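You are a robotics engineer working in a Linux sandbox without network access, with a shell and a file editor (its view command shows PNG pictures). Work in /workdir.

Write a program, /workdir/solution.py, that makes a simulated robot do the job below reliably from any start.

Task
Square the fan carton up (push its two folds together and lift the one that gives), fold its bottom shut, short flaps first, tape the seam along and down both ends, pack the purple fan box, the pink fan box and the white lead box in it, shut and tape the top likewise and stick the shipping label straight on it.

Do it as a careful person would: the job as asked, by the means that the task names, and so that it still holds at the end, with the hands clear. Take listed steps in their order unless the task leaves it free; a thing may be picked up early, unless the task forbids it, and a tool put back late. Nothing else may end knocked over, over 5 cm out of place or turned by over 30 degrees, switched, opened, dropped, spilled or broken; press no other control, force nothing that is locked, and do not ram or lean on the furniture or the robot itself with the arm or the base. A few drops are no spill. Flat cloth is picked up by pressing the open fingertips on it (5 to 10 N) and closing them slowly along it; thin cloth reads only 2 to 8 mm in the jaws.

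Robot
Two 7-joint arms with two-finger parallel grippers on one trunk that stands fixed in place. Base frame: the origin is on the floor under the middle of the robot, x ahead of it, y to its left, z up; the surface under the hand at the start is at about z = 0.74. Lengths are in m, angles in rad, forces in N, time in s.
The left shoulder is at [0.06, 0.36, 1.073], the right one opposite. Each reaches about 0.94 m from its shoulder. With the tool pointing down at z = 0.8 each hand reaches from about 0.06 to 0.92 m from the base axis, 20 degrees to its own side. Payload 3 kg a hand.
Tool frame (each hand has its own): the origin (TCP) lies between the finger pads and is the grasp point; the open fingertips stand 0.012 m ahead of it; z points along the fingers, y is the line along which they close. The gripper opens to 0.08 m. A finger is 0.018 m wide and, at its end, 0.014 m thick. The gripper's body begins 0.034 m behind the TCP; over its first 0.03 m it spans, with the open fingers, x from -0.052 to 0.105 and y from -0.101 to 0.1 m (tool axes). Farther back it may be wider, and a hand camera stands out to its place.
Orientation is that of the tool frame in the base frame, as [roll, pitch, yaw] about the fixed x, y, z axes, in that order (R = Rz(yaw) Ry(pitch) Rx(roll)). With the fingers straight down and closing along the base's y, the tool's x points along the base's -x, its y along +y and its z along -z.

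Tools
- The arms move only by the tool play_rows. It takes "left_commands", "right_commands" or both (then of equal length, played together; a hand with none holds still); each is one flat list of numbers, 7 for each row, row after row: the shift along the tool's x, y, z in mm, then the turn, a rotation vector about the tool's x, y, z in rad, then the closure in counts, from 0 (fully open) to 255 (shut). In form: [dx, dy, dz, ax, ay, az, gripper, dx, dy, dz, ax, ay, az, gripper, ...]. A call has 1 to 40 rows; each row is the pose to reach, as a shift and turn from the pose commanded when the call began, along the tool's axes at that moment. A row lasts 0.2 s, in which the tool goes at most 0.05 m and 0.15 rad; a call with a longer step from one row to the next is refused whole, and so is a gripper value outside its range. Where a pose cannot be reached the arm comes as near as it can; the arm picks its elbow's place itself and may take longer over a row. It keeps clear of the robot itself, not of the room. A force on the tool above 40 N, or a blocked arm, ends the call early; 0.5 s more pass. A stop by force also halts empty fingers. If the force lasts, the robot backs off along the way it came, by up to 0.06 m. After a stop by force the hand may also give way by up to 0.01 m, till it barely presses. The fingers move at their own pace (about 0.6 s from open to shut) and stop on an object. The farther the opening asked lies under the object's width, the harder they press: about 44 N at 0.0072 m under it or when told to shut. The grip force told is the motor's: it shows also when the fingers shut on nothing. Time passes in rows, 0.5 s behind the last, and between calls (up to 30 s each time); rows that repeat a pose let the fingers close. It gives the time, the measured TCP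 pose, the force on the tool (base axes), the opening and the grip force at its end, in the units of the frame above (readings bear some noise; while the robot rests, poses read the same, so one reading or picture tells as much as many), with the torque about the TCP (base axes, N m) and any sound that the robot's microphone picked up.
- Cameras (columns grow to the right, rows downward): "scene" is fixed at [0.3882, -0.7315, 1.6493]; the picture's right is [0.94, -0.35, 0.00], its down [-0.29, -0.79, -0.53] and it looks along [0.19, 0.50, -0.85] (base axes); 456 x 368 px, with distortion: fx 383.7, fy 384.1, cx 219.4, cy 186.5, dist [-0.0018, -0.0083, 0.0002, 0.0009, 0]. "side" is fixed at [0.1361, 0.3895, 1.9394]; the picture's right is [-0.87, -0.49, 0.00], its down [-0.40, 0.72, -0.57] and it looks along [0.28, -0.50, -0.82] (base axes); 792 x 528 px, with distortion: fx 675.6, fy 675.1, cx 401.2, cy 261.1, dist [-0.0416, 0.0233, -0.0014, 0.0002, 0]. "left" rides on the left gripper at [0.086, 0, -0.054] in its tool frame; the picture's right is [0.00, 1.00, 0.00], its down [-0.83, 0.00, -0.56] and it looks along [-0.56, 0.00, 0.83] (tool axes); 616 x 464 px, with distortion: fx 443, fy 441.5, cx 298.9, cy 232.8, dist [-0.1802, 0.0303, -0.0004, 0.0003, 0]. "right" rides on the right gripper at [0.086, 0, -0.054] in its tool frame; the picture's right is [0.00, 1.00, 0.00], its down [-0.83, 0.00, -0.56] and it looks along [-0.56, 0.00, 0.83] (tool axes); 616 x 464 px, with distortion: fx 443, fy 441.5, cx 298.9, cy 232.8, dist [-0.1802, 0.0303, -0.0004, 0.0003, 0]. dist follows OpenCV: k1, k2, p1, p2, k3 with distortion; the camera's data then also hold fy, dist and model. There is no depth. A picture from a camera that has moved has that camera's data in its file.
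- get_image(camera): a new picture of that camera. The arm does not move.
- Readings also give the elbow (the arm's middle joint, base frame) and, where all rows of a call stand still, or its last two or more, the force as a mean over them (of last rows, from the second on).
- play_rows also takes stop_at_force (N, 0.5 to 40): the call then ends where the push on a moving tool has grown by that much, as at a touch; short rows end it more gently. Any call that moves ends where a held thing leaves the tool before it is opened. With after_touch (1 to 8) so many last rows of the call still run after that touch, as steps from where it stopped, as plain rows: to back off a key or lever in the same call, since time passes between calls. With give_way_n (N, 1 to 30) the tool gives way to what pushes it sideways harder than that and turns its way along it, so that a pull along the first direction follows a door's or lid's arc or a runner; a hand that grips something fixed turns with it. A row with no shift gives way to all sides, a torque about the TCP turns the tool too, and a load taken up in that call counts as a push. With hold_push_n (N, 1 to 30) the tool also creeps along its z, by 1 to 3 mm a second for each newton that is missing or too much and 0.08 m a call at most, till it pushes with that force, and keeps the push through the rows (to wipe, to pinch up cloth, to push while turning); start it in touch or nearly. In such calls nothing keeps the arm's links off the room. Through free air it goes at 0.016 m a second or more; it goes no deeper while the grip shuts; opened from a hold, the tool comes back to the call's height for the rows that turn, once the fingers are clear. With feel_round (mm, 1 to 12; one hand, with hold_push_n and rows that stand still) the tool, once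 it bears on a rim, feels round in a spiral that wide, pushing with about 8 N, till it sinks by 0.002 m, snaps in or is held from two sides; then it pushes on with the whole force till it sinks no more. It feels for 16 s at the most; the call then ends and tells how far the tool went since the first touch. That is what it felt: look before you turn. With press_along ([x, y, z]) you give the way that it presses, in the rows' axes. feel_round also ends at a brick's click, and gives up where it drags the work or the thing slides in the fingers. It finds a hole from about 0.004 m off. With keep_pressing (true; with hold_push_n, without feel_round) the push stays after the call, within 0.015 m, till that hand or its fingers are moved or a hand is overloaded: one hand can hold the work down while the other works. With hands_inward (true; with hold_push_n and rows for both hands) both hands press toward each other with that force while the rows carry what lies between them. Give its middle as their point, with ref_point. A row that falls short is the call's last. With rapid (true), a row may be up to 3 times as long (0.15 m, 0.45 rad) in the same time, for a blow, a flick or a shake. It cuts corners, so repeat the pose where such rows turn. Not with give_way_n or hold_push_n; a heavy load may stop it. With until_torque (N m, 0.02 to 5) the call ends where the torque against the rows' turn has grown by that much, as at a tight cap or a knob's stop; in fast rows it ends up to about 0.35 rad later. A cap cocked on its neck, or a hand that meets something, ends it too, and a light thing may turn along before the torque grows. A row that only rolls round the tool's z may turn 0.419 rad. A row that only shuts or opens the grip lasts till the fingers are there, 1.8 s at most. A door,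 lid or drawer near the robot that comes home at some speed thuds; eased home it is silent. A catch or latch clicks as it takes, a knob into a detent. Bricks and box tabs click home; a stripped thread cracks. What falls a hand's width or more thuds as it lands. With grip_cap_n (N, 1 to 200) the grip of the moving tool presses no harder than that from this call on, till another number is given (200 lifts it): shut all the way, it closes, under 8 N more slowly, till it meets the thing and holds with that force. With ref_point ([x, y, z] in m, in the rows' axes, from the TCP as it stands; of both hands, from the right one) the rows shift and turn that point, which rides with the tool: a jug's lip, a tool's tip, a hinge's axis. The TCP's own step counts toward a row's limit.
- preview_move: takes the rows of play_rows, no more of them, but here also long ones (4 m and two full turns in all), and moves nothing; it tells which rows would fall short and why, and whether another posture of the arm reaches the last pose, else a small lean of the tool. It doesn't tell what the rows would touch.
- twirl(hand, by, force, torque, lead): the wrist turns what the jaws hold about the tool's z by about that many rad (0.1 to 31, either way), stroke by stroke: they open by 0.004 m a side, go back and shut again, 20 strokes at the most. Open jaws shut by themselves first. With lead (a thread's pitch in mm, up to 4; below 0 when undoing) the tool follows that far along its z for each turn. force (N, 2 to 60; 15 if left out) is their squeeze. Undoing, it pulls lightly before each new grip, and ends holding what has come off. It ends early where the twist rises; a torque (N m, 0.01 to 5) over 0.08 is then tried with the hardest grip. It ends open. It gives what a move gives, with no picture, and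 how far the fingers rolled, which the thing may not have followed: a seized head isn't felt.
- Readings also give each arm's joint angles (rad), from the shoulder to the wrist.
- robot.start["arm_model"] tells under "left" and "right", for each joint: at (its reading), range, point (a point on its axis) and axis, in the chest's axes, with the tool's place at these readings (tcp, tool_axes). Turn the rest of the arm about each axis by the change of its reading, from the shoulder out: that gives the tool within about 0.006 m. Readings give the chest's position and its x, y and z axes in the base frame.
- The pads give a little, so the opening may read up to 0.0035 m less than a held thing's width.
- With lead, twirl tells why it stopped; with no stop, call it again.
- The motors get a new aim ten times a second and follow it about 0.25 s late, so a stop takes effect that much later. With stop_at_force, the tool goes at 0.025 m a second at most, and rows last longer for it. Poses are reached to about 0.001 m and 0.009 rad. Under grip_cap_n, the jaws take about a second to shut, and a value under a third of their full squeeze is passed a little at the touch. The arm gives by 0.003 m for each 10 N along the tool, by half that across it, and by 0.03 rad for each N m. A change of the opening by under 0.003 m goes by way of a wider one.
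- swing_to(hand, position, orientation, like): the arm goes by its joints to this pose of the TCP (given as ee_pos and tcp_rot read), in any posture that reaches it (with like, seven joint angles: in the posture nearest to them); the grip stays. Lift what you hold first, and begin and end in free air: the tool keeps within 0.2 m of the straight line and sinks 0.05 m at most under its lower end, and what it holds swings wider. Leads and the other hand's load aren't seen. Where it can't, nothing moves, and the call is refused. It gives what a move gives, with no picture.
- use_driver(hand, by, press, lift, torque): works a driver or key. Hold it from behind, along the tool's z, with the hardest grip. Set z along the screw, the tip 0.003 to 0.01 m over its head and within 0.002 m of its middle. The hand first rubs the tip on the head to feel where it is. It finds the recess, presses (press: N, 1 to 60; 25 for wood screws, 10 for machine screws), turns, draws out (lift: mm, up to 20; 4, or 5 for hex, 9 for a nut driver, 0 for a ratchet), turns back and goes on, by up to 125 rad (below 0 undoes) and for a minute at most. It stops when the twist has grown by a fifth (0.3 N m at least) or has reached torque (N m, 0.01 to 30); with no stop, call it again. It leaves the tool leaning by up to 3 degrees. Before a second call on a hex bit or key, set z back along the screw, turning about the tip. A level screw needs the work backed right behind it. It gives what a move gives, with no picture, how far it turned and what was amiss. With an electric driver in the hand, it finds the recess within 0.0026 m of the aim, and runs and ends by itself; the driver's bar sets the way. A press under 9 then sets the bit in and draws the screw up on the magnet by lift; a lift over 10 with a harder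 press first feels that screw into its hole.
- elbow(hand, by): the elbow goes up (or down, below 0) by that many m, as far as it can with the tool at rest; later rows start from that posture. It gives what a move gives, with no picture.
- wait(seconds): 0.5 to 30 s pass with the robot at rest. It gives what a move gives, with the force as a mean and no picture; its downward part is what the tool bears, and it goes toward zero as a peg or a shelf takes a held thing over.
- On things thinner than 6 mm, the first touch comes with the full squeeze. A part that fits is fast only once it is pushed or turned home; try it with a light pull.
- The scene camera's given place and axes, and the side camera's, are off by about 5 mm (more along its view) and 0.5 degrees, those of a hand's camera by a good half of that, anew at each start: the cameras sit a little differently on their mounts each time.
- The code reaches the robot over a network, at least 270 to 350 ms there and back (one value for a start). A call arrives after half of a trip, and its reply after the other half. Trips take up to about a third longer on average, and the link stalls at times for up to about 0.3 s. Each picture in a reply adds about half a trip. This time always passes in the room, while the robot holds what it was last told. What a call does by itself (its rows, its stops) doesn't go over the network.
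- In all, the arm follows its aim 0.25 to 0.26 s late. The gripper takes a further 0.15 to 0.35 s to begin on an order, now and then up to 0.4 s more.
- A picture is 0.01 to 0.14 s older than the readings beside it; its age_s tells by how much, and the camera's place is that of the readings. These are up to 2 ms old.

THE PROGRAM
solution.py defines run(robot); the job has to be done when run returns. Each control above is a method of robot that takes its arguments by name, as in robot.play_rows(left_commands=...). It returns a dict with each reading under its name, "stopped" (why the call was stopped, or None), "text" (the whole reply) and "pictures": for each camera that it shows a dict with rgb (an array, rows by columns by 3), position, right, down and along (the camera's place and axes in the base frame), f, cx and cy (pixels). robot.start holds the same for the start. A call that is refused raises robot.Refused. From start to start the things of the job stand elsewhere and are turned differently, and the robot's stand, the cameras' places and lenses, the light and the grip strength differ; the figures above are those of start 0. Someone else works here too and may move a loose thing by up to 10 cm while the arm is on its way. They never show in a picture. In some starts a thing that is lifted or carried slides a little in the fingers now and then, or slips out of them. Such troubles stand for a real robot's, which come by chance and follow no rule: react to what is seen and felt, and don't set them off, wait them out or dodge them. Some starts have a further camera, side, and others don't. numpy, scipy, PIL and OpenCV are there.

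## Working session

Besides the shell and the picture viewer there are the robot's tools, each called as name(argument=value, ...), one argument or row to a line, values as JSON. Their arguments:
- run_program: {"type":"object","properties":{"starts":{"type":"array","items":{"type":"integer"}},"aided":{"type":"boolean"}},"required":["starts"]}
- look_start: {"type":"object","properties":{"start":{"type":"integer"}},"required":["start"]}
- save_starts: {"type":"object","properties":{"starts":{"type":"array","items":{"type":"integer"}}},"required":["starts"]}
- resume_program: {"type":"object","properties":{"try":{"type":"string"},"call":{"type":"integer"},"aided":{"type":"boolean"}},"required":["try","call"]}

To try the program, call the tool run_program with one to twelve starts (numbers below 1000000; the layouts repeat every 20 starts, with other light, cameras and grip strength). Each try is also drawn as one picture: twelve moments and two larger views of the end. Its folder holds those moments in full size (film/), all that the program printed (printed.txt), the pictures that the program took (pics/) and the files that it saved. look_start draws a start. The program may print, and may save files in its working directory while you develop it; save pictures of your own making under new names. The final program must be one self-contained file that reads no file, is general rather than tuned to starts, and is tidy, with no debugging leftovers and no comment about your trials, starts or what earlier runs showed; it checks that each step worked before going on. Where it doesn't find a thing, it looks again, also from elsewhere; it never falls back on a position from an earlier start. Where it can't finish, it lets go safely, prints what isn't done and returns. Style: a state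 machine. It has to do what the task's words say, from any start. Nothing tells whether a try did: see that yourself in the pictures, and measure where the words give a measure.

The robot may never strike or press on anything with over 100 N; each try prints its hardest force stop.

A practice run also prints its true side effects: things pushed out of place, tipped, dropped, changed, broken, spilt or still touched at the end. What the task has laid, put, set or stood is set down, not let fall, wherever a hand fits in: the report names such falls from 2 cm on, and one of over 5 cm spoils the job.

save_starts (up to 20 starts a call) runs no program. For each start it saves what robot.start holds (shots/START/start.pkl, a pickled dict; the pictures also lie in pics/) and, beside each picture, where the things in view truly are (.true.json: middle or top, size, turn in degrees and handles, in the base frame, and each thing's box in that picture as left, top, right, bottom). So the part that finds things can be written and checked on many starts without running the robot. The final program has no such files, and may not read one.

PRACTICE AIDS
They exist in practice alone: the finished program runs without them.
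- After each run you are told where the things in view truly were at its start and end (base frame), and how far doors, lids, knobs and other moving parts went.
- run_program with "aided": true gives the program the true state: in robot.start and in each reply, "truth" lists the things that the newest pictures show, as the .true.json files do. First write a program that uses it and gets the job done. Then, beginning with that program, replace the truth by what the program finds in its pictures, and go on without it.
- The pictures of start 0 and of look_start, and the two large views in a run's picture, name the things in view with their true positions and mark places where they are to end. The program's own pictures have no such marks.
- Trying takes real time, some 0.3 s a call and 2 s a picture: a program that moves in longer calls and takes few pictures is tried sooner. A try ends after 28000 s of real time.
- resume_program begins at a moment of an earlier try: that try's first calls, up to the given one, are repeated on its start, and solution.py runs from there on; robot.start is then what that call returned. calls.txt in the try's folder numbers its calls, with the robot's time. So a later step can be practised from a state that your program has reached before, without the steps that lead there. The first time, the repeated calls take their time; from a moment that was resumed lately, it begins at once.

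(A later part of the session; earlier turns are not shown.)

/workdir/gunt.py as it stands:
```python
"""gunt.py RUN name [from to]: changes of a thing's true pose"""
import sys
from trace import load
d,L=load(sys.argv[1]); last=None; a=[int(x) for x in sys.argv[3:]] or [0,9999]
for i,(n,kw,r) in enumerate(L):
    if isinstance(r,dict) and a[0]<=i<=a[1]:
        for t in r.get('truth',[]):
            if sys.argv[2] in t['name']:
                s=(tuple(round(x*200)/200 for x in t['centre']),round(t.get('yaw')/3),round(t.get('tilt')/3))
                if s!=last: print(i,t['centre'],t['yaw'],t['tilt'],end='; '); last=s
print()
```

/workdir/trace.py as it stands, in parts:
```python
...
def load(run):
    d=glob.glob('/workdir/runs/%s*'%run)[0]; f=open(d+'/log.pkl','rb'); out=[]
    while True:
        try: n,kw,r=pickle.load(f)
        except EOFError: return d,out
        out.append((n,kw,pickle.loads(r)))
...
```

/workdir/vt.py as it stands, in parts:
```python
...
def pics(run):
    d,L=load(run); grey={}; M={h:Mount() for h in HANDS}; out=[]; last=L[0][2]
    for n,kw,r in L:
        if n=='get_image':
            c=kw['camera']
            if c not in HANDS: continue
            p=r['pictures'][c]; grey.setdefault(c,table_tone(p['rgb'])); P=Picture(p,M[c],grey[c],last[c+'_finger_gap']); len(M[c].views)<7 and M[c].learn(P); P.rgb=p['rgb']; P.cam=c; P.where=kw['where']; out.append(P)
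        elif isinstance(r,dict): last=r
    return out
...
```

```bash
cd /workdir && cat > pic.py <<'E'
"""pic.py cols width RUN:call,call ... : the logged pictures of these calls -> v/m.jpg"""
import sys,cv2,numpy as np
from trace import load
cols,w=int(sys.argv[1]),int(sys.argv[2]); ims=[]
for a in sys.argv[3:]:
    run,ns=a.split(':'); d,L=load(run)
    for k in map(int,ns.split(',')):
        n,kw,r=L[k]; im=r['pictures'][kw['camera']]['rgb'][...,::-1]
        im=cv2.resize(im,(w,im.shape[0]*w//im.shape[1]),interpolation=cv2.INTER_AREA); cv2.putText(im,'%s:%d'%(run[-2:],k),(3,14),0,0.5,(0,255,255),1); ims.append(im)
while len(ims)%cols: ims.append(np.zeros_like(ims[0]))
cv2.imwrite('/workdir/v/m.jpg',np.vstack([np.hstack(ims[i:i+cols]) for i in range(0,len(ims),cols)]),[1,92])
E
python3 pic.py 3 460 050_start6:36,48,50 050_start29:282,302,304; cat vt.py | head -30; python3 - <<'E'
import pickle,numpy as np
np.set_printoptions(precision=3,suppress=True)
for run,a,b in(('050_start6',30,60),('050_start29',280,330)):
    f=open('/workdir/runs/%s/finds.pkl'%run,'rb')
    while True:
        try: n,fn,name,g,(pl,s),T=pickle.load(f)
        except EOFError: break
        if a<=n<=b: print(n,name,pl,round(s,2),end='; ')
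    print()
E
```

```text
import glob,sys,time,pickle,os
for f in('core.py','things.py','sight.py','layouts.py'): exec(open(f).read())
from trace import load
np.set_printoptions(precision=1,suppress=True,linewidth=200)
def pics(run):
    d,L=load(run); grey={}; M={h:Mount() for h in HANDS}; out=[]; last=L[0][2]
    for n,kw,r in L:
        if n=='get_image':
            c=kw['camera']
            if c not in HANDS: continue
            p=r['pictures'][c]; grey.setdefault(c,table_tone(p['rgb'])); P=Picture(p,M[c],grey[c],last[c+'_finger_gap']); len(M[c].views)<7 and M[c].learn(P); P.rgb=p['rgb']; P.cam=c; P.where=kw['where']; out.append(P)
        elif isinstance(r,dict): last=r
    return out
def draw(P,items):
    im=P.rgb[...,::-1].copy(); im[P.free==0]//=2
    for sh,pl in items:
        if pl is None: continue
        c=sh.parts(pl); w,nn=P.outline(c)
        for q in P.project(w@np.vstack(c)):
            if abs(q).max()<3000: cv2.circle(im,tuple(q.round().astype(int)),1,(0,255,0),-1)
    return im
def sheet(ims,cols,w,name='a'):
    ims=[cv2.resize(i,(w,w*464//616),interpolation=cv2.INTER_AREA) for i in ims]
    while len(ims)%cols: ims.append(ims[0]*0)
    cv2.imwrite('v/%s.jpg'%name,np.vstack([np.hstack(ims[i:i+cols]) for i in range(0,len(ims),cols)]),[1,92])
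def tru(n):
    T=things(n%20); o={}
    for k,nm in(('purple','purple fan box'),('pink','pink fan box'),('white','white lead box'),('label','shipping label')): o[k]=np.array([*T[nm]['centre'][:2],T[nm]['yaw']+90])
    if 'fan carton' in T: c=T['fan carton']; o['flat']=np.array([*(np.array(c['centre'])+.1*heading(c['yaw']))[:2],c['yaw']])
    return o
36 gun [  0.446  -0.588 188.404] 0.28; 36 overturned gun [ 0.586 -0.527 44.809] 0.7; 40 overturned gun [ 0.592 -0.519 44.862] 0.77; 44 overturned gun [ 0.586 -0.527 44.598] 0.69; 48 overturned gun [ 0.592 -0.518 44.905] 0.74; 
282 gun [   0.381   -0.744 -176.903] 0.41; 282 overturned gun [ 0.63  -0.73   3.562] 0.76; 286 overturned gun [ 0.63  -0.744  1.364] 0.66; 290 overturned gun [   0.378   -0.702 -172.535] 0.76; 294 overturned gun [   0.391   -0.681 -183.988] 0.49; 298 overturned gun [   0.378   -0.705 -171.126] 0.72; 302 overturned gun [   0.368   -0.69  -177.318] 0.52; 309 overturned gun [   0.368   -0.69  -177.23 ] 0.57; 313 overturned gun [ 0.633 -0.718  9.349] 0.76; 317 overturned gun [ 0.628 -0.75  -2.734] 0.68; 321 overturned gun [ 0.632 -0.724  7.212] 0.77; 325 overturned gun [ 0.63  -0.744  1.422] 0.66; 329 overturned gun [ 0.632 -0.724  7.336] 0.79; 
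```

View /workdir/v/m.jpg

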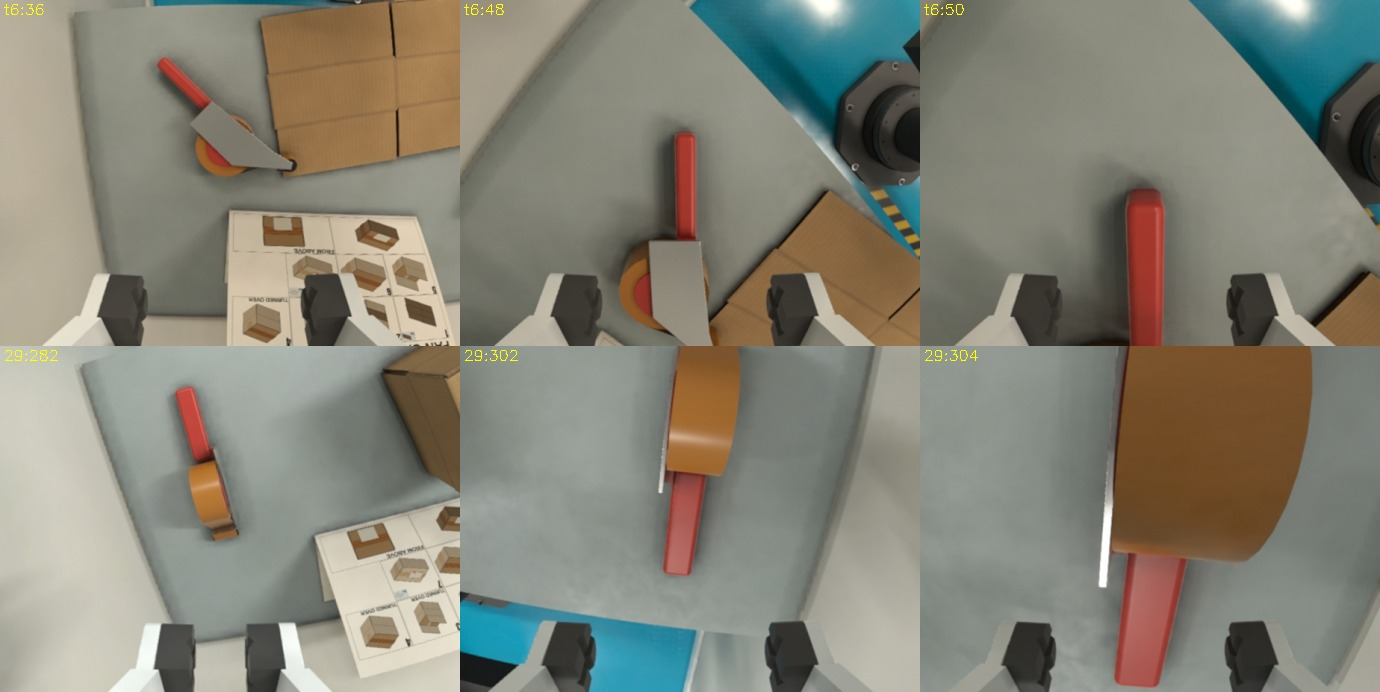

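```bash
cd /workdir && python3 - <<'E'
from trace import load
import numpy as np
np.set_printoptions(precision=2,suppress=True)
for run,k in(('050_start58',322),('050_start29',579),('050_start29',625)):
    d,L=load(run); n,kw,r=L[k]; p=L[k-1][2]; h=kw['hand']
    print(run,k,h,'from',np.array(p[h+'_joint angles']),np.array(p[h+'_ee_pos']),np.array(p[h+'_tcp_rot']),'\n   to',np.array(kw['like']),np.array(kw['position']),np.array(kw['orientation']),r)
    o='left' if h=='right' else 'right'; print('   other',np.array(p[o+'_joint angles']),np.array(p[o+'_ee_pos']))
E
python3 trace.py 050_start29 166 176 x m | cut -c1-200;  python3 trace.py 050_start54 84 104 x q| cut -c1-250; python3 trace.py 050_start54 120 125 x q| cut -c1-250; python3 gunt.py 050_start54 gun
```

```text
050_start58 322 left from [ 0.17 -0.47 -0.02  2.42  0.01  1.18 -0.81] [0.46 0.3  1.12] [-3.14  0.02  2.18] 
   to [ 0.61 -0.11 -0.6   1.98 -2.09 -0.37  0.32] [0.63 0.23 1.24] [ 2.02 -0.    1.17] it found no way there; nothing moved
   other [ 0.44 -0.48 -0.56  2.26 -0.16  1.07  1.14] [ 0.53 -0.44  1.18]
050_start29 579 right from [-0.37 -0.35 -0.    2.15 -0.02  1.46 -0.1 ] [ 0.45 -0.52  1.17] [-3.14 -0.12  2.87] 
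   to [-2.21 -1.48  0.9   2.09  1.4   2.03  1.83] [ 0.53 -0.51  1.18] [-3.14 -0.26  0.13] it found no way there; nothing moved
   other [ 1.59  0.85 -0.62  1.76  0.84  0.23 -0.21] [ 0.47 -0.25  0.86]
050_start29 625 right from [-0.36 -0.34  0.01  2.14 -0.01  1.47 -0.09] [ 0.46 -0.51  1.17] [ 3.14 -0.13  2.88] 
   to [-2.21 -1.48  0.9   2.09  1.4   2.03  1.83] [ 0.53 -0.51  1.18] [-3.14 -0.26  0.13] it found no way there; nothing moved
   other [ 1.59  0.85 -0.61  1.76  0.84  0.23 -0.2 ] [ 0.47 -0.25  0.86]
166 gone = bear(2, 0.028, lambda: (tor| L F-0,-0,12 g80 486,-158,958 M0.01,0.12,-0.03 R F-7,-2,1 g22 289,-318,1051 M-0.21,0.24,-0.13 | bbf=90 btf=3 fbf=90 lbf=90 lw=88 rbf=90 c507,-123,891/-158/90 
167 gone = bear(2, 0.028, lambda: (tor| L F-0,-0,12 g80 486,-158,958 M0.04,0.16,-0.05 R F-7,-3,3 g22 289,-318,1050 M-0.23,0.22,-0.14 
168 gone = bear(2, 0.028, lambda: (tor| L F-0,0,12 g80 486,-158,958 M-0.01,0.12,-0.04 R F-11,-3,4 g22 289,-318,1051 M-0.26,0.22,-0.06 | bbf=90 btf=3 fbf=90 lbf=90 lw=88 rbf=90 c508,-123,891/-158/90 
169 gone = bear(2, 0.028, lambda: (tor| L F0,-0,13 g80 486,-158,958 M0.01,0.18,-0.02 R F-12,-4,5 g22 289,-318,1051 M-0.33,0.27,-0.16 
170 gone = bear(2, 0.028, lambda: (tor| L F-1,-0,12 g80 486,-158,958 M0.01,0.08,-0.01 R F-15,-5,8 g22 290,-318,1051 M-0.37,0.24,-0.18 
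171 gone = bear(2, 0.028, lambda: (tor| L F1,0,12 g80 486,-158,958 M-0.06,0.11,0.03 R F-16,-6,8 g22 290,-318,1051 M-0.39,0.30,-0.23 
172 gone = bear(2, 0.028, lambda: (tor| L F2,0,13 g80 487,-158,958 M-0.01,0.12,0.07 R F-14,-4,6 g22 292,-318,1052 M-0.33,0.40,-0.09 
173 move(right=turned(tool, lever, np.| L F5,1,12 g80 489,-157,958 M-0.03,0.13,0.18 R F-8,-3,-4 g22 294,-318,1050 M-0.44,1.12,-0.09 | bbf=90 btf=3 fbf=90 lbf=90 lw=88 rbf=90 c510,-121,891/-157/90 
174 move(right=turned(tool, lever, np.| L F0,1,2 g80 490,-156,959 M0.02,0.05,-0.03 R F-2,-2,-1 g22 289,-319,1039 M-0.09,0.01,0.01 | bbf=90 btf=3 fbf=90 lbf=90 lw=88 rbf=90 c511,-119,891/-157/90 !!stop
175 shift(right=np.clip(force('right')| R F-0,-1,-5 g22 283,-322,1043 M-0.10,0.22,0.00 
176 shift(right=Z * 0.1, speed=0.08)| L F-0,0,3 g80 490,-156,959 M0.00,0.06,0.02 R F0,-0,-5 g22 282,-324,1143 M-0.10,0.22,0.02 !!heard: snap
84 bear(13, 0.012, left=-Z)| L F-2,-1,11 g79 384,-224,958 q0.9,0.4,0.2,2.0,-0.9,0.6,1.5 | bbf=90 btf=4 fbf=90 lbf=90 lw=88 rbf=90 c365,-106,891/-135/90 
85 bear(13, 0.012, left=-Z)| L F-1,-2,12 g79 384,-224,958 q0.9,0.4,0.2,2.0,-0.9,0.6,1.5 
86 shift(right=Z * 0.05 + c.side * 0.| L F-1,1,12 g79 384,-224,958 q0.9,0.4,0.2,2.0,-0.9,0.6,1.5 R F-0,0,0 g80 585,-214,1057 q-0.3,0.3,0.7,1.7,-0.3,1.6,-0.3 | bbf=90 btf=4 fbf=90 lbf=90 lw=88 rbf=90 c364,-106,891/-135/90 
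87 prepare(**{hand: [p] for hand, p i| L F1,2,13 g79 384,-225,958 q0.9,0.4,0.2,2.0,-0.9,0.6,1.5 R F-0,0,1 g80 419,-535,1191 q-0.6,-0.4,0.3,2.2,-0.3,1.6,-1.1 | bbf=90 btf=4 fbf=90 lbf=90 lw=88 rbf=90 c365,-107,891/-135/90 
88 swing prepare(**{hand: [p] for hand, p i| L F0,2,14 g79 384,-225,958 q0.9,0.4,0.2,2.0,-0.9,0.6,1.5 R F-0,-0,0 g80 481,-476,1173 q-0.3,-0.4,-0.0,2.2,0.0,1.3,-1.8 
89 prepare(**{hand: [p] for hand, p i| L F-1,0,11 g79 384,-224,958 q0.9,0.4,0.2,2.0,-0.9,0.6,1.5 R F-0,-0,-0 g80 416,-326,1305 q-0.1,-0.6,0.1,2.0,0.1,1.7,-1.5 | bbf=90 btf=4 fbf=90 lbf=90 lw=88 rbf=90 c364,-106,891/-135/90 
91 prepare(clear_of, **paths)| L F-1,1,13 g79 384,-224,958 q0.9,0.4,0.2,2.0,-0.9,0.6,1.5 R F0,1,-0 g56 477,-477,1174 q-0.2,-0.4,-0.0,2.2,0.0,1.3,-1.8 
92 swing prepare(clear_of, **paths)| L F0,-0,11 g79 384,-224,958 q0.9,0.4,0.2,2.0,-0.9,0.6,1.5 R F0,0,0 g56 479,-480,1173 q-0.3,-0.4,-0.0,2.2,0.0,1.3,-0.5 
93 prepare(clear_of, **paths)| L F0,0,12 g79 384,-224,958 q0.9,0.4,0.2,2.0,-0.9,0.6,1.5 R F0,-0,0 g56 343,-641,1028 q-0.5,-0.4,-0.3,2.6,-0.2,0.9,-0.8 
95 move(**{hand: path[1] for hand, pa| L F-0,1,12 g79 384,-224,958 q0.9,0.4,0.2,2.0,-0.9,0.6,1.5 R F0,-0,1 g56 374,-634,836 q-0.4,0.1,-0.3,2.7,0.1,0.3,-1.0 
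97 move(right=grip, speed=0.06)| L F-0,0,12 g79 384,-224,958 q0.9,0.4,0.2,2.0,-0.9,0.6,1.5 R F0,1,1 g56 375,-634,768 q-0.5,0.4,-0.2,2.6,0.3,0.2,-1.2 
98 grip(right=0)| L F1,-1,12 g79 384,-224,958 q0.9,0.4,0.2,2.0,-0.9,0.6,1.5 R F1,0,4 g22 375,-635,768 q-0.5,0.4,-0.2,2.6,0.4,0.2,-1.2 
100 shift(right=Z * 0.08, speed=0.06)| L F1,-0,11 g79 384,-224,958 q0.9,0.4,0.2,2.0,-0.9,0.6,1.5 R F0,-0,-3 g22 376,-633,847 q-0.3,0.1,-0.3,2.7,0.1,0.4,-0.9 | bbf=90 btf=4 fbf=90 lbf=90 lw=88 rbf=90 c365,-106,891/-135/90 
101 move(right=path[0], speed=0.1, spi| L F-1,1,6 g79 384,-225,961 q0.9,0.4,0.2,2.0,-0.8,0.6,1.5 R F0,0,-1 g24 400,-456,1119 q-0.2,-0.2,-0.2,2.1,0.3,1.9,-0.1 | bbf=89 btf=3 fbf=88 lbf=90 lw=88 rbf=90 c363,-105,891/-134/90 !!heard: thud !!stopped in r
102 shift(right=np.clip(force('right')| L F-1,1,6 g79 384,-224,961 q0.9,0.4,0.2,2.0,-0.8,0.6,1.5 R F1,0,1 g0 402,-455,1125 q-0.2,-0.2,-0.2,2.1,0.3,1.9,-0.1 | bbf=89 btf=3 fbf=89 lbf=90 lw=88 rbf=90 c363,-105,891/-134/90 
103 shift(right=Z * 0.1, speed=0.08)| L F-1,0,6 g79 384,-224,960 q0.9,0.4,0.2,2.0,-0.8,0.6,1.5 R F-0,0,-1 g0 402,-454,1224 q-0.2,-0.2,-0.2,1.9,0.4,2.1,-0.0 
104 move(right=gun_aloft(), speed=0.15| L F-1,-1,5 g79 384,-224,961 q0.9,0.4,0.2,2.0,-0.8,0.6,1.5 R F0,0,-0 g0 427,-280,1380 q-0.2,-0.3,-0.2,2.1,1.4,2.2,1.1 
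120 prepare(clear_of, **paths)| L F0,-0,4 g79 384,-224,961 q0.9,0.4,0.2,2.0,-0.8,0.6,1.5 R F0,-1,0 g56 429,-479,1177 q-0.3,-0.4,0.0,2.2,-0.1,1.6,-0.3 | bbf=89 btf=3 fbf=89 lbf=90 lw=88 rbf=90 c363,-105,891/-134/90 
121 swing prepare(clear_of, **paths)| L F0,0,5 g79 384,-224,961 q0.9,0.4,0.2,2.0,-0.8,0.6,1.5 R F-0,0,0 g56 480,-480,1173 q-0.3,-0.4,0.0,2.2,-0.0,1.3,0.0 
122 prepare(clear_of, **paths)| L F0,0,5 g79 384,-224,961 q0.9,0.4,0.2,2.0,-0.8,0.6,1.5 R F-0,0,1 g56 352,-388,1029 q-0.2,-0.8,0.1,2.9,0.1,1.1,0.1 
124 move(**{hand: path[1] for hand, pa| L F2,-0,3 g80 385,-224,962 q0.9,0.4,0.2,2.0,-0.8,0.6,1.5 R F0,0,2 g56 376,-391,910 q0.8,-0.7,-1.1,2.9,-0.9,0.8,0.8 | bbf=88 btf=3 fbf=88 lbf=90 lw=88 rbf=90 c364,-105,892/-134/90 !!stopped in row 6 (right hand)
125 grip(**{hand: min(gap(hand) + 0.01| L F0,1,4 g80 385,-224,962 q0.9,0.4,0.2,2.0,-0.8,0.6,1.5 R F0,0,3 g72 376,-391,910 q0.8,-0.7,-1.1,2.9,-0.9,0.8,0.8 
1 [0.407, -0.611, 0.769] 10.0 0; 100 [0.408, -0.609, 0.848] 10.0 1; 124 [0.422, -0.391, 0.769] -17.0 0; 
```

```bash
cd /workdir && wc -l core.py things.py sight.py eyes.py job.py dev.py && cat core.py
```

```text
  390 core.py
  102 things.py
  297 sight.py
  142 eyes.py
  852 job.py
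   84 dev.py
 1867 total
from collections import Counter
from contextlib import suppress
from itertools import product

import cv2
import numpy as np
from scipy.ndimage import binary_fill_holes
from scipy.spatial.transform import Rotation

# ---------------------------------------------------------------------------
# Geometry. Lengths are in metres, angles in degrees, poses are 4 x 4 matrices.
# ---------------------------------------------------------------------------

X, Y, Z = np.eye(3)
norm = np.linalg.norm
inv = np.linalg.inv


def cos(angle):
    return np.cos(np.radians(angle))


def sin(angle):
    return np.sin(np.radians(angle))


def unit(v):
    return np.asarray(v, float) / norm(v)


def heading(angle):
    """The level unit vector at this bearing."""
    return np.array([cos(angle), sin(angle), 0.0])


def bearing(v):
    return np.degrees(np.arctan2(v[1], v[0]))


def wrap(angle, period=360):
    return (angle + period / 2) % period - period / 2


def rotation(axis, angle):
    return Rotation.from_rotvec(unit(axis) * np.radians(angle)).as_matrix()


def axes(along, side):
    """The orientation whose z is `along` and whose x lies towards `side`."""
    z = unit(along)
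    x = unit(side - z * (side @ z))
    return np.column_stack([x, np.cross(z, x), z])


def leaning(side, angle, camera):
    """Fingers down, the camera towards `camera`, then the wrist leant over towards `side`."""
    return rotation(np.cross(Z, side), angle) @ axes(-Z, camera)


def pose(point=(0, 0, 0), turn=np.eye(3), at=(0, 0, 0)):
    """The pose with orientation `turn` that puts its own point `at` on `point`."""
    result = np.eye(4)
    result[:3, :3] = turn
    result[:3, 3] = np.asarray(point, float) - turn @ np.asarray(at, float)
    return result


def placed(points, p):
    return np.asarray(points) @ p[:3, :3].T + p[:3, 3]


def shifted(p, by):
    return pose(p[:3, 3] + by, p[:3, :3])


def turned(p, axis, angle, about):
    return pose(about, rotation(axis, angle), about) @ p


def step_between(a, b):
    """Shift and rotation vector from pose a to pose b, in the axes of a."""
    return a[:3, :3].T @ (b[:3, 3] - a[:3, 3]), Rotation.from_matrix(a[:3, :3].T @ b[:3, :3]).as_rotvec()


def blend(a, b, share):
    shift, turn = step_between(a, b)
    return a @ pose(shift * share, Rotation.from_rotvec(turn * share).as_matrix())


def resample(paths, longest, widest):
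    """Cut paths that are played together into equal numbers of small steps."""
    rows = [[] for _ in paths]
    for k in range(1, max(map(len, paths))):
        legs = [(path[min(k - 1, len(path) - 1)], path[min(k, len(path) - 1)]) for path in paths]
        steps = [step_between(*leg) for leg in legs]
        count = max(1, int(np.ceil(max(max(norm(d) / longest, norm(a) / widest) for d, a in steps) - 1e-6)))
        for row, leg in zip(rows, legs):
            row += [blend(*leg, i / count) for i in range(1, count + 1)]
    return rows


class Trouble(Exception):
    """A step did not work."""


# ---------------------------------------------------------------------------
# The arms
# ---------------------------------------------------------------------------

HANDS = ('left', 'right')
TIP = 0.012                     # the fingertips, ahead of the tool's origin
FINGER_WIDTH, FINGER_THICKNESS = 0.018, 0.014
WIDE_OPEN = 0.08
WRIST, CAMERA = (0, 0, -0.207), (0.10, 0, -0.07)   # in the tool's frame
HOME = {'left': (0.46, 0.30, 1.33), 'right': (0.48, -0.46, 1.35)}   # of the wrists, where the hands are free to turn
PARKED = {'left': (0.36, 0.58, 1.40), 'right': (0.38, -0.56, 1.40)}  # and where they are out of each other's way
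SAFE_HEIGHT = 1.07              # of the tool, over all that stands on the table
PLAN_STEP = (0.04, 0.2)         # metres and radians between the poses of a plan
FIXED_BALLS = 5                 # how many of an arm's balls lie in its foot and shoulder
HAND_BALLS = np.array([(0, -0.07, -0.07, 0.035), (0, 0.07, -0.07, 0.035), (*CAMERA, 0.02), (0.045, 0.045, -0.13, 0.03),
                       (0, 0, -0.14, 0.046), (0, 0, -0.2, 0.05), (0, 0, -0.245, 0.045)])    # they fill it out: centre, radius


def other(hand):
    return HANDS[hand == 'left']


def hand_balls(*poses):
    return np.vstack([np.column_stack([placed(HAND_BALLS[:, :3], p), HAND_BALLS[:, 3]]) for p in poses])


def gaps(arms, balls):
    """How far each of many arms is from the nearest of these balls."""
    return (norm(arms[:, :, None, :3] - balls[:, :3], axis=3) - arms[:, :, None, 3] - balls[:, 3]).min((1, 2))


class Arm:
    """Kinematics of one arm, worked for many postures at a time."""

    def __init__(self, start, hand):
        model = start['arm_model'][hand]
        chest = pose(start['chest position'], np.array(start['chest axes']).T)
        self.rest = np.array(model['at'])
        self.low, self.high = np.array(model['range']).T
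        self.low[3] = 0.5       # the elbow is straight here
        self.points = np.array(model['point']) @ chest[:3, :3].T + chest[:3, 3]
        self.axes = np.array([unit(a) for a in np.array(model['axis']) @ chest[:3, :3].T])
        tool = np.array(model['tool_axes'])
        self.tool = chest @ pose(model['tcp'], axes(tool[2], tool[0]))
        self.skew = np.cross(np.eye(3), self.axes[:, None])
        self.shoulder = self.points[0]
        self.overhang = CAMERA  # the point of the hand or its load that stands out most, in the tool's frame

    def chain(self, joints):
        """Tool position, tool orientation, joint points and joint axes of each posture."""
        change = (joints - self.rest)[..., None, None]
        turns = np.eye(3) + np.sin(change) * self.skew + (1 - np.cos(change)) * (self.skew @ self.skew)
        turn, shift = np.tile(np.eye(3), (len(joints), 1, 1)), 0
        points, directions = np.empty((2, len(joints), 7, 3))
        for i in range(7):
            points[:, i] = turn @ self.points[i] + shift
            directions[:, i] = turn @ self.axes[i]
            turn = turn @ turns[:, i]
            shift = points[:, i] - turn @ self.points[i]
        return turn @ self.tool[:3, 3] + shift, turn @ self.tool[:3, :3], points, directions

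    def solve(self, joints, goal, rounds, moving=np.ones(7)):
        """Bring each posture to the pose with the least joint motion, as the robot does."""
        for _ in range(rounds):
            place, turn, points, directions = self.chain(joints)
            twist = Rotation.from_matrix(goal[:3, :3] @ turn.transpose(0, 2, 1)).as_rotvec()
            error = np.hstack([goal[:3, 3] - place, 0.3 * twist])
            levers = np.dstack([np.cross(directions, place[:, None] - points), 0.3 * directions]) * moving[:, None]
            square = levers.transpose(0, 2, 1) @ levers + 1e-4 * np.eye(6)
            change = (levers @ np.linalg.solve(square, error[..., None]))[..., 0]
            change /= np.maximum(1, np.abs(change).max(1, keepdims=True) / 0.5)
            joints = np.clip(joints + change, self.low, self.high)
        return joints, norm(error, axis=1), points, directions

    def balls(self, points, directions):
        """Balls that fill out the arm in each posture, from its foot to the wrist."""
        shoulder, upper, elbow, wrist = points[:, 0], points[:, 2], points[:, 3], points[:, 4]
        forearm, inward = -np.sign(self.shoulder[1]) * directions[:, 4:6].transpose(1, 0, 2)
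        balls = [*[(shoulder - Z * down, 0.065) for down in (0.2, 0.1)],
                 *[(shoulder + directions[:, 1] * out, 0.072) for out in (-0.07, 0, 0.07)],
                 *[(shoulder + (upper - shoulder) * share, 0.065) for share in (0.35, 0.65, 1)], (elbow, 0.09),
                 *[(wrist - forearm * back + inward * out, radius) for back, out, radius in
                   ((0.3, 0, 0.06), (0.22, 0.01, 0.06), (0.14, 0.07, 0.035), (0.07, 0.085, 0.035), (0, 0.08, 0.042), (0, 0, 0.053))]]
        return np.stack([np.column_stack([centre, np.full(len(centre), radius)]) for centre, radius in balls], axis=1)

    def best_posture(self, rows, obstacles):
        """The posture from which these poses follow best, the strain of it, and the arm's balls at each pose.

        Strain grows as joints near their ends, and as the arm nears each pose's obstacles or what its hand carries,
        and as the elbow sinks, swings round or sticks out.
        """
        seeds = np.array([[0, 0.2, swivel, 2, twist, 1.2, roll] for swivel in np.linspace(-1.8, 1.8, 13)
                          for twist in (-2, -0.7, 0.7, 2) for roll in (-2.6, -0.8, 1)])
        first, error, _, _ = self.solve(seeds, rows[0], 25, moving=np.array([1, 1, 0, 1, 1, 1, 1]))
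        first = first[error < 1e-3]
        if not len(first):
            return None, np.inf, [np.empty((0, 4))] * len(rows)
        joints = first = first[np.unique(first.round(1), axis=0, return_index=True)[1]]
        worst, trail = np.zeros((8, len(first))), []
        for goal, others in zip(rows, obstacles):
            joints, error, points, directions = self.solve(joints, goal, 3)
            margin = np.minimum(joints - self.low, self.high - joints).min(1)
            elbow, wrist, arm = points[:, 3], points[:, 4], self.balls(points, directions)
            own_room = gaps(arm[:, :12], np.array([[*placed(self.overhang, goal), 0]]))
            sideways = np.cross(wrist - self.shoulder, Z)
            swung = abs(((elbow - self.shoulder) * sideways).sum(1)) / norm(sideways, axis=1)
            worst = np.maximum(worst, [1 - margin / 0.45, error / 0.004, (0.08 - gaps(arm, others)) / 0.04, (0.07 - own_room) / 0.03,
                                       (self.shoulder[2] + 0.12 - elbow[:, 2]) / 0.2, swung / 0.35, abs(joints - first)[:, 2] - 1.5,
                                       (abs(elbow[:, 1]) - np.maximum(0.56, abs(wrist[:, 1]))) / 0.06])
            trail.append(arm)
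        strain = (worst ** 2).sum(0) + 0.03 * first[:, 2] ** 2 + 0.01 * first[:, 4] ** 2
        best = np.argmin(strain)
        return first[best], strain[best], [arm[best] for arm in trail]


class Hands:
    """Both hands: what they were last told, what they read, and the moves that the job is made of."""

    def __init__(self, robot):
        self.robot = robot
        self.reply = robot.start
        self.arms = {hand: Arm(robot.start, hand) for hand in HANDS}
        self.aim = {hand: self.measured(hand) for hand in HANDS}
        self.opening = {hand: self.gap(hand) for hand in HANDS}
        self.home = dict(HOME)
        self.heard = []

    def measured(self, hand):
        turn = Rotation.from_euler('xyz', self.reply[hand + '_tcp_rot']).as_matrix()
        return pose(self.reply[hand + '_ee_pos'], turn)

    def force(self, hand):
        return np.array(self.reply[hand + '_force'])

    def torque(self, hand):
        return np.array(self.reply[hand + '_moment'])

    def gap(self, hand):
        return self.reply[hand + '_finger_gap']

    def holds(self, hand, width):
        return max(width - 0.004, 0.0015) < self.gap(hand) < width + 0.004

    def wait(self, seconds):
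        self.reply = self.robot.wait(seconds=seconds)

    def move(self, left=None, right=None, speed=0.2, spin=0.65, dwell=0, **options):
        """Take either hand or both through a pose or a list of poses. Tells whether a touch ended it."""
        goals = {hand: path for hand, path in zip(HANDS, (left, right)) if path is not None}
        paths = [[self.aim[hand]] + (path if isinstance(path, list) else [path]) for hand, path in goals.items()]
        rows = [row + row[-1:] * dwell for row in resample(paths, speed * 0.2, spin * 0.2)]
        for first in range(0, len(rows[0]), 40):
            if self._play({hand: row[first:first + 40] for hand, row in zip(goals, rows)}, options):
                return True
        return False

    def _play(self, rows, options):
        commands = {}
        for hand, poses in rows.items():
            closure = round(255 * float(np.clip(1 - self.opening[hand] / WIDE_OPEN, 0, 1)))
            steps = [step_between(self.aim[hand], p) for p in poses]
            commands[hand + '_commands'] = [float(v) for d, a in steps for v in (*(d * 1000), *a, closure)]
        self.reply = self.robot.play_rows(**commands, **options)
        stopped, text = self.reply['stopped'], self.reply['text']
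        self.heard += self.reply.get('heard', '').split(', ')
        touched = bool(stopped) and 'as much as was asked' in text
        for hand, poses in rows.items():
            if touched:
                way = poses[-1][:3, 3] - self.aim[hand][:3, 3]
                gone = (self.measured(hand)[:3, 3] - self.aim[hand][:3, 3]) @ way / max(way @ way, 1e-9)
                self.aim[hand] = blend(self.aim[hand], poses[-1], gone)
            else:
                self.aim[hand] = poses[-1]
        if stopped:
            self.settle(*(set(HANDS) - set(rows)))
        if (stopped and not touched) or 'out of reach' in text or 'leant' in text:
            self.settle(*(HANDS if 'is now the measured one' in text else rows))
            raise Trouble('a move was cut short: %s' % (stopped or 'out of reach'))
        return touched

    def settle(self, *hands):
        """Count further moves from where the hands really are."""
        for hand in hands:
            self.aim[hand] = self.measured(hand)

    def shift(self, left=None, right=None, **options):
        """Move either hand or both by a vector."""
        goals = {hand: shifted(self.aim[hand], by) for hand, by in zip(HANDS, (left, right)) if by is not None}
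        return self.move(**goals, **options)

    def touch(self, force, left=None, right=None):
        """Move on by a vector, at the most, until something is met. Tells whether it was."""
        return self.shift(left, right, speed=0.02, stop_at_force=force)

    def bear(self, force, reach, push=None, stiffness=2500, **ways):
        """Move either hand or both on along their ways till they push with this force. Tells how far that was.

        Unlike a touch, this leaves the other hand's push as it is.
        """
        gone = 0
        while gone < reach:
            missing = force - (push() if push else np.mean([-self.force(hand) @ way for hand, way in ways.items()]))
            if missing < min(0.12 * force, 1.5):
                return gone
            step = min(missing / stiffness, reach - gone + 1e-4)
            self.shift(**{hand: way * step for hand, way in ways.items()}, speed=0.03, dwell=2)
            gone += step
        raise Trouble('nothing to press on for: %s' % ' and '.join(ways))

    def grip(self, left=None, right=None, squeeze=200):
        """Set the opening of either hand or both, standing still."""
        hands = {hand: gap for hand, gap in zip(HANDS, (left, right)) if gap is not None}
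        self.opening.update(hands)
        self.move(**{hand: self.aim[hand] for hand in hands}, dwell=2, grip_cap_n=squeeze)

    def round_trips(self, paths):
        """The poses in which the hands go from home along their paths, in step, and back."""
        length = max(map(len, paths.values()))
        trips = [[pose(self.home[hand], path[0][:3, :3], WRIST), *path, *path[-1:] * (length - len(path)),
                  pose(self.home[hand], path[-1][:3, :3], WRIST)] for hand, path in paths.items()]
        return {hand: trip[:1] + rows for hand, trip, rows in zip(paths, trips, resample(trips, *PLAN_STEP))}

    def plan(self, clear_of=(), later=(), **paths):
        """For each hand: its pose at home, the posture to begin its path in, and the strain.

        A single hand keeps clear of the resting arm, and of that hand's poses `clear_of`.
        Its path goes on through the poses `later`, by which time that arm has left.
        """
        trips, plans = self.round_trips({hand: [*path, *later] for hand, path in paths.items()}), {}
        if len(paths) == 1:
            (hand, rows), = trips.items()
            resting = self.arms[other(hand)]
            arm, = resting.balls(*resting.chain(np.array([self.reply[other(hand) + '_joint angles']]))[2:])
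            early = len(resample([[rows[0], *paths[hand]]], *PLAN_STEP)[0]) if later else len(rows)
            obstacles = [np.vstack([arm if k <= early else arm[:FIXED_BALLS], hand_balls(self.aim[other(hand)], *clear_of)])
                         for k in range(len(rows))]
            return {hand: (rows[0], *self.arms[hand].best_posture(rows, obstacles)[:2])}
        trail = [np.empty((0, 4))] * len(trips['left'])
        for hand in ('right', 'left', 'right'):
            obstacles = [np.vstack([arm, hand_balls(p)]) for arm, p in zip(trail, trips[other(hand)])]
            posture, strain, trail = self.arms[hand].best_posture(trips[hand], obstacles)
            plans[hand] = (trips[hand][0], posture, strain)
        return plans

    def strain(self, hand, path):
        """How hard a path is for one arm while the other is parked."""
        rows = self.round_trips({hand: path})[hand]
        return self.arms[hand].best_posture(rows, [np.array([[*PARKED[other(hand)], 0.1]])] * len(rows))[1]

    def park(self, hand):
        self.prepare(**{hand: [pose(PARKED[hand], axes(-Z, -X), WRIST)]})

    def go_home(self, *hands):
        self.move(**{hand: pose(self.home[hand], self.aim[hand][:3, :3], WRIST) for hand in hands})

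    def retreat(self, *hands):
        """Back off, rise and go home, as far as each can be done; where no straight way leads home, swing there."""
        with suppress(Trouble):
            self.shift(**{hand: Z * 0.01 - self.aim[hand][:3, 2] * 0.03 for hand in hands}, speed=0.05)
        with suppress(Trouble):
            self.shift(**{hand: Z * np.clip(SAFE_HEIGHT - self.aim[hand][2, 3], 0.001, 0.25) for hand in hands}, speed=0.1)
        try:
            self.go_home(*hands)
        except Trouble:
            for hand in hands:
                goal = pose(self.home[hand], axes(-Z, -X), WRIST)
                self.swing(hand, goal, self.plan(**{hand: [goal]})[hand][1])

    def prepare(self, clear_of=(), later=(), **paths):
        """By way of home, bring each hand to the first pose of its path, in a posture that suits all of it."""
        self.go_home(*paths)
        for hand, (home, posture, _) in self.plan(clear_of, later, **paths).items():
            self.swing(hand, home, posture)
        self.move(**{hand: path[0] for hand, path in paths.items()}, dwell=2)

    def swing(self, hand, goal, posture):
        if posture is None:
            raise Trouble('the %s arm has no posture for its next step' % hand)
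        angles = (Rotation.from_rotvec([1e-4, 2e-4, 0]) * Rotation.from_matrix(goal[:3, :3])).as_euler('xyz')
        self.reply = self.robot.swing_to(hand=hand, position=goal[:3, 3].tolist(), orientation=angles.tolist(),
                                         like=posture.tolist())
        self.aim[hand] = goal
        if self.reply['stopped']:
            self.settle(*HANDS)
            raise Trouble('a swing was cut short: %s' % self.reply['stopped'])
```

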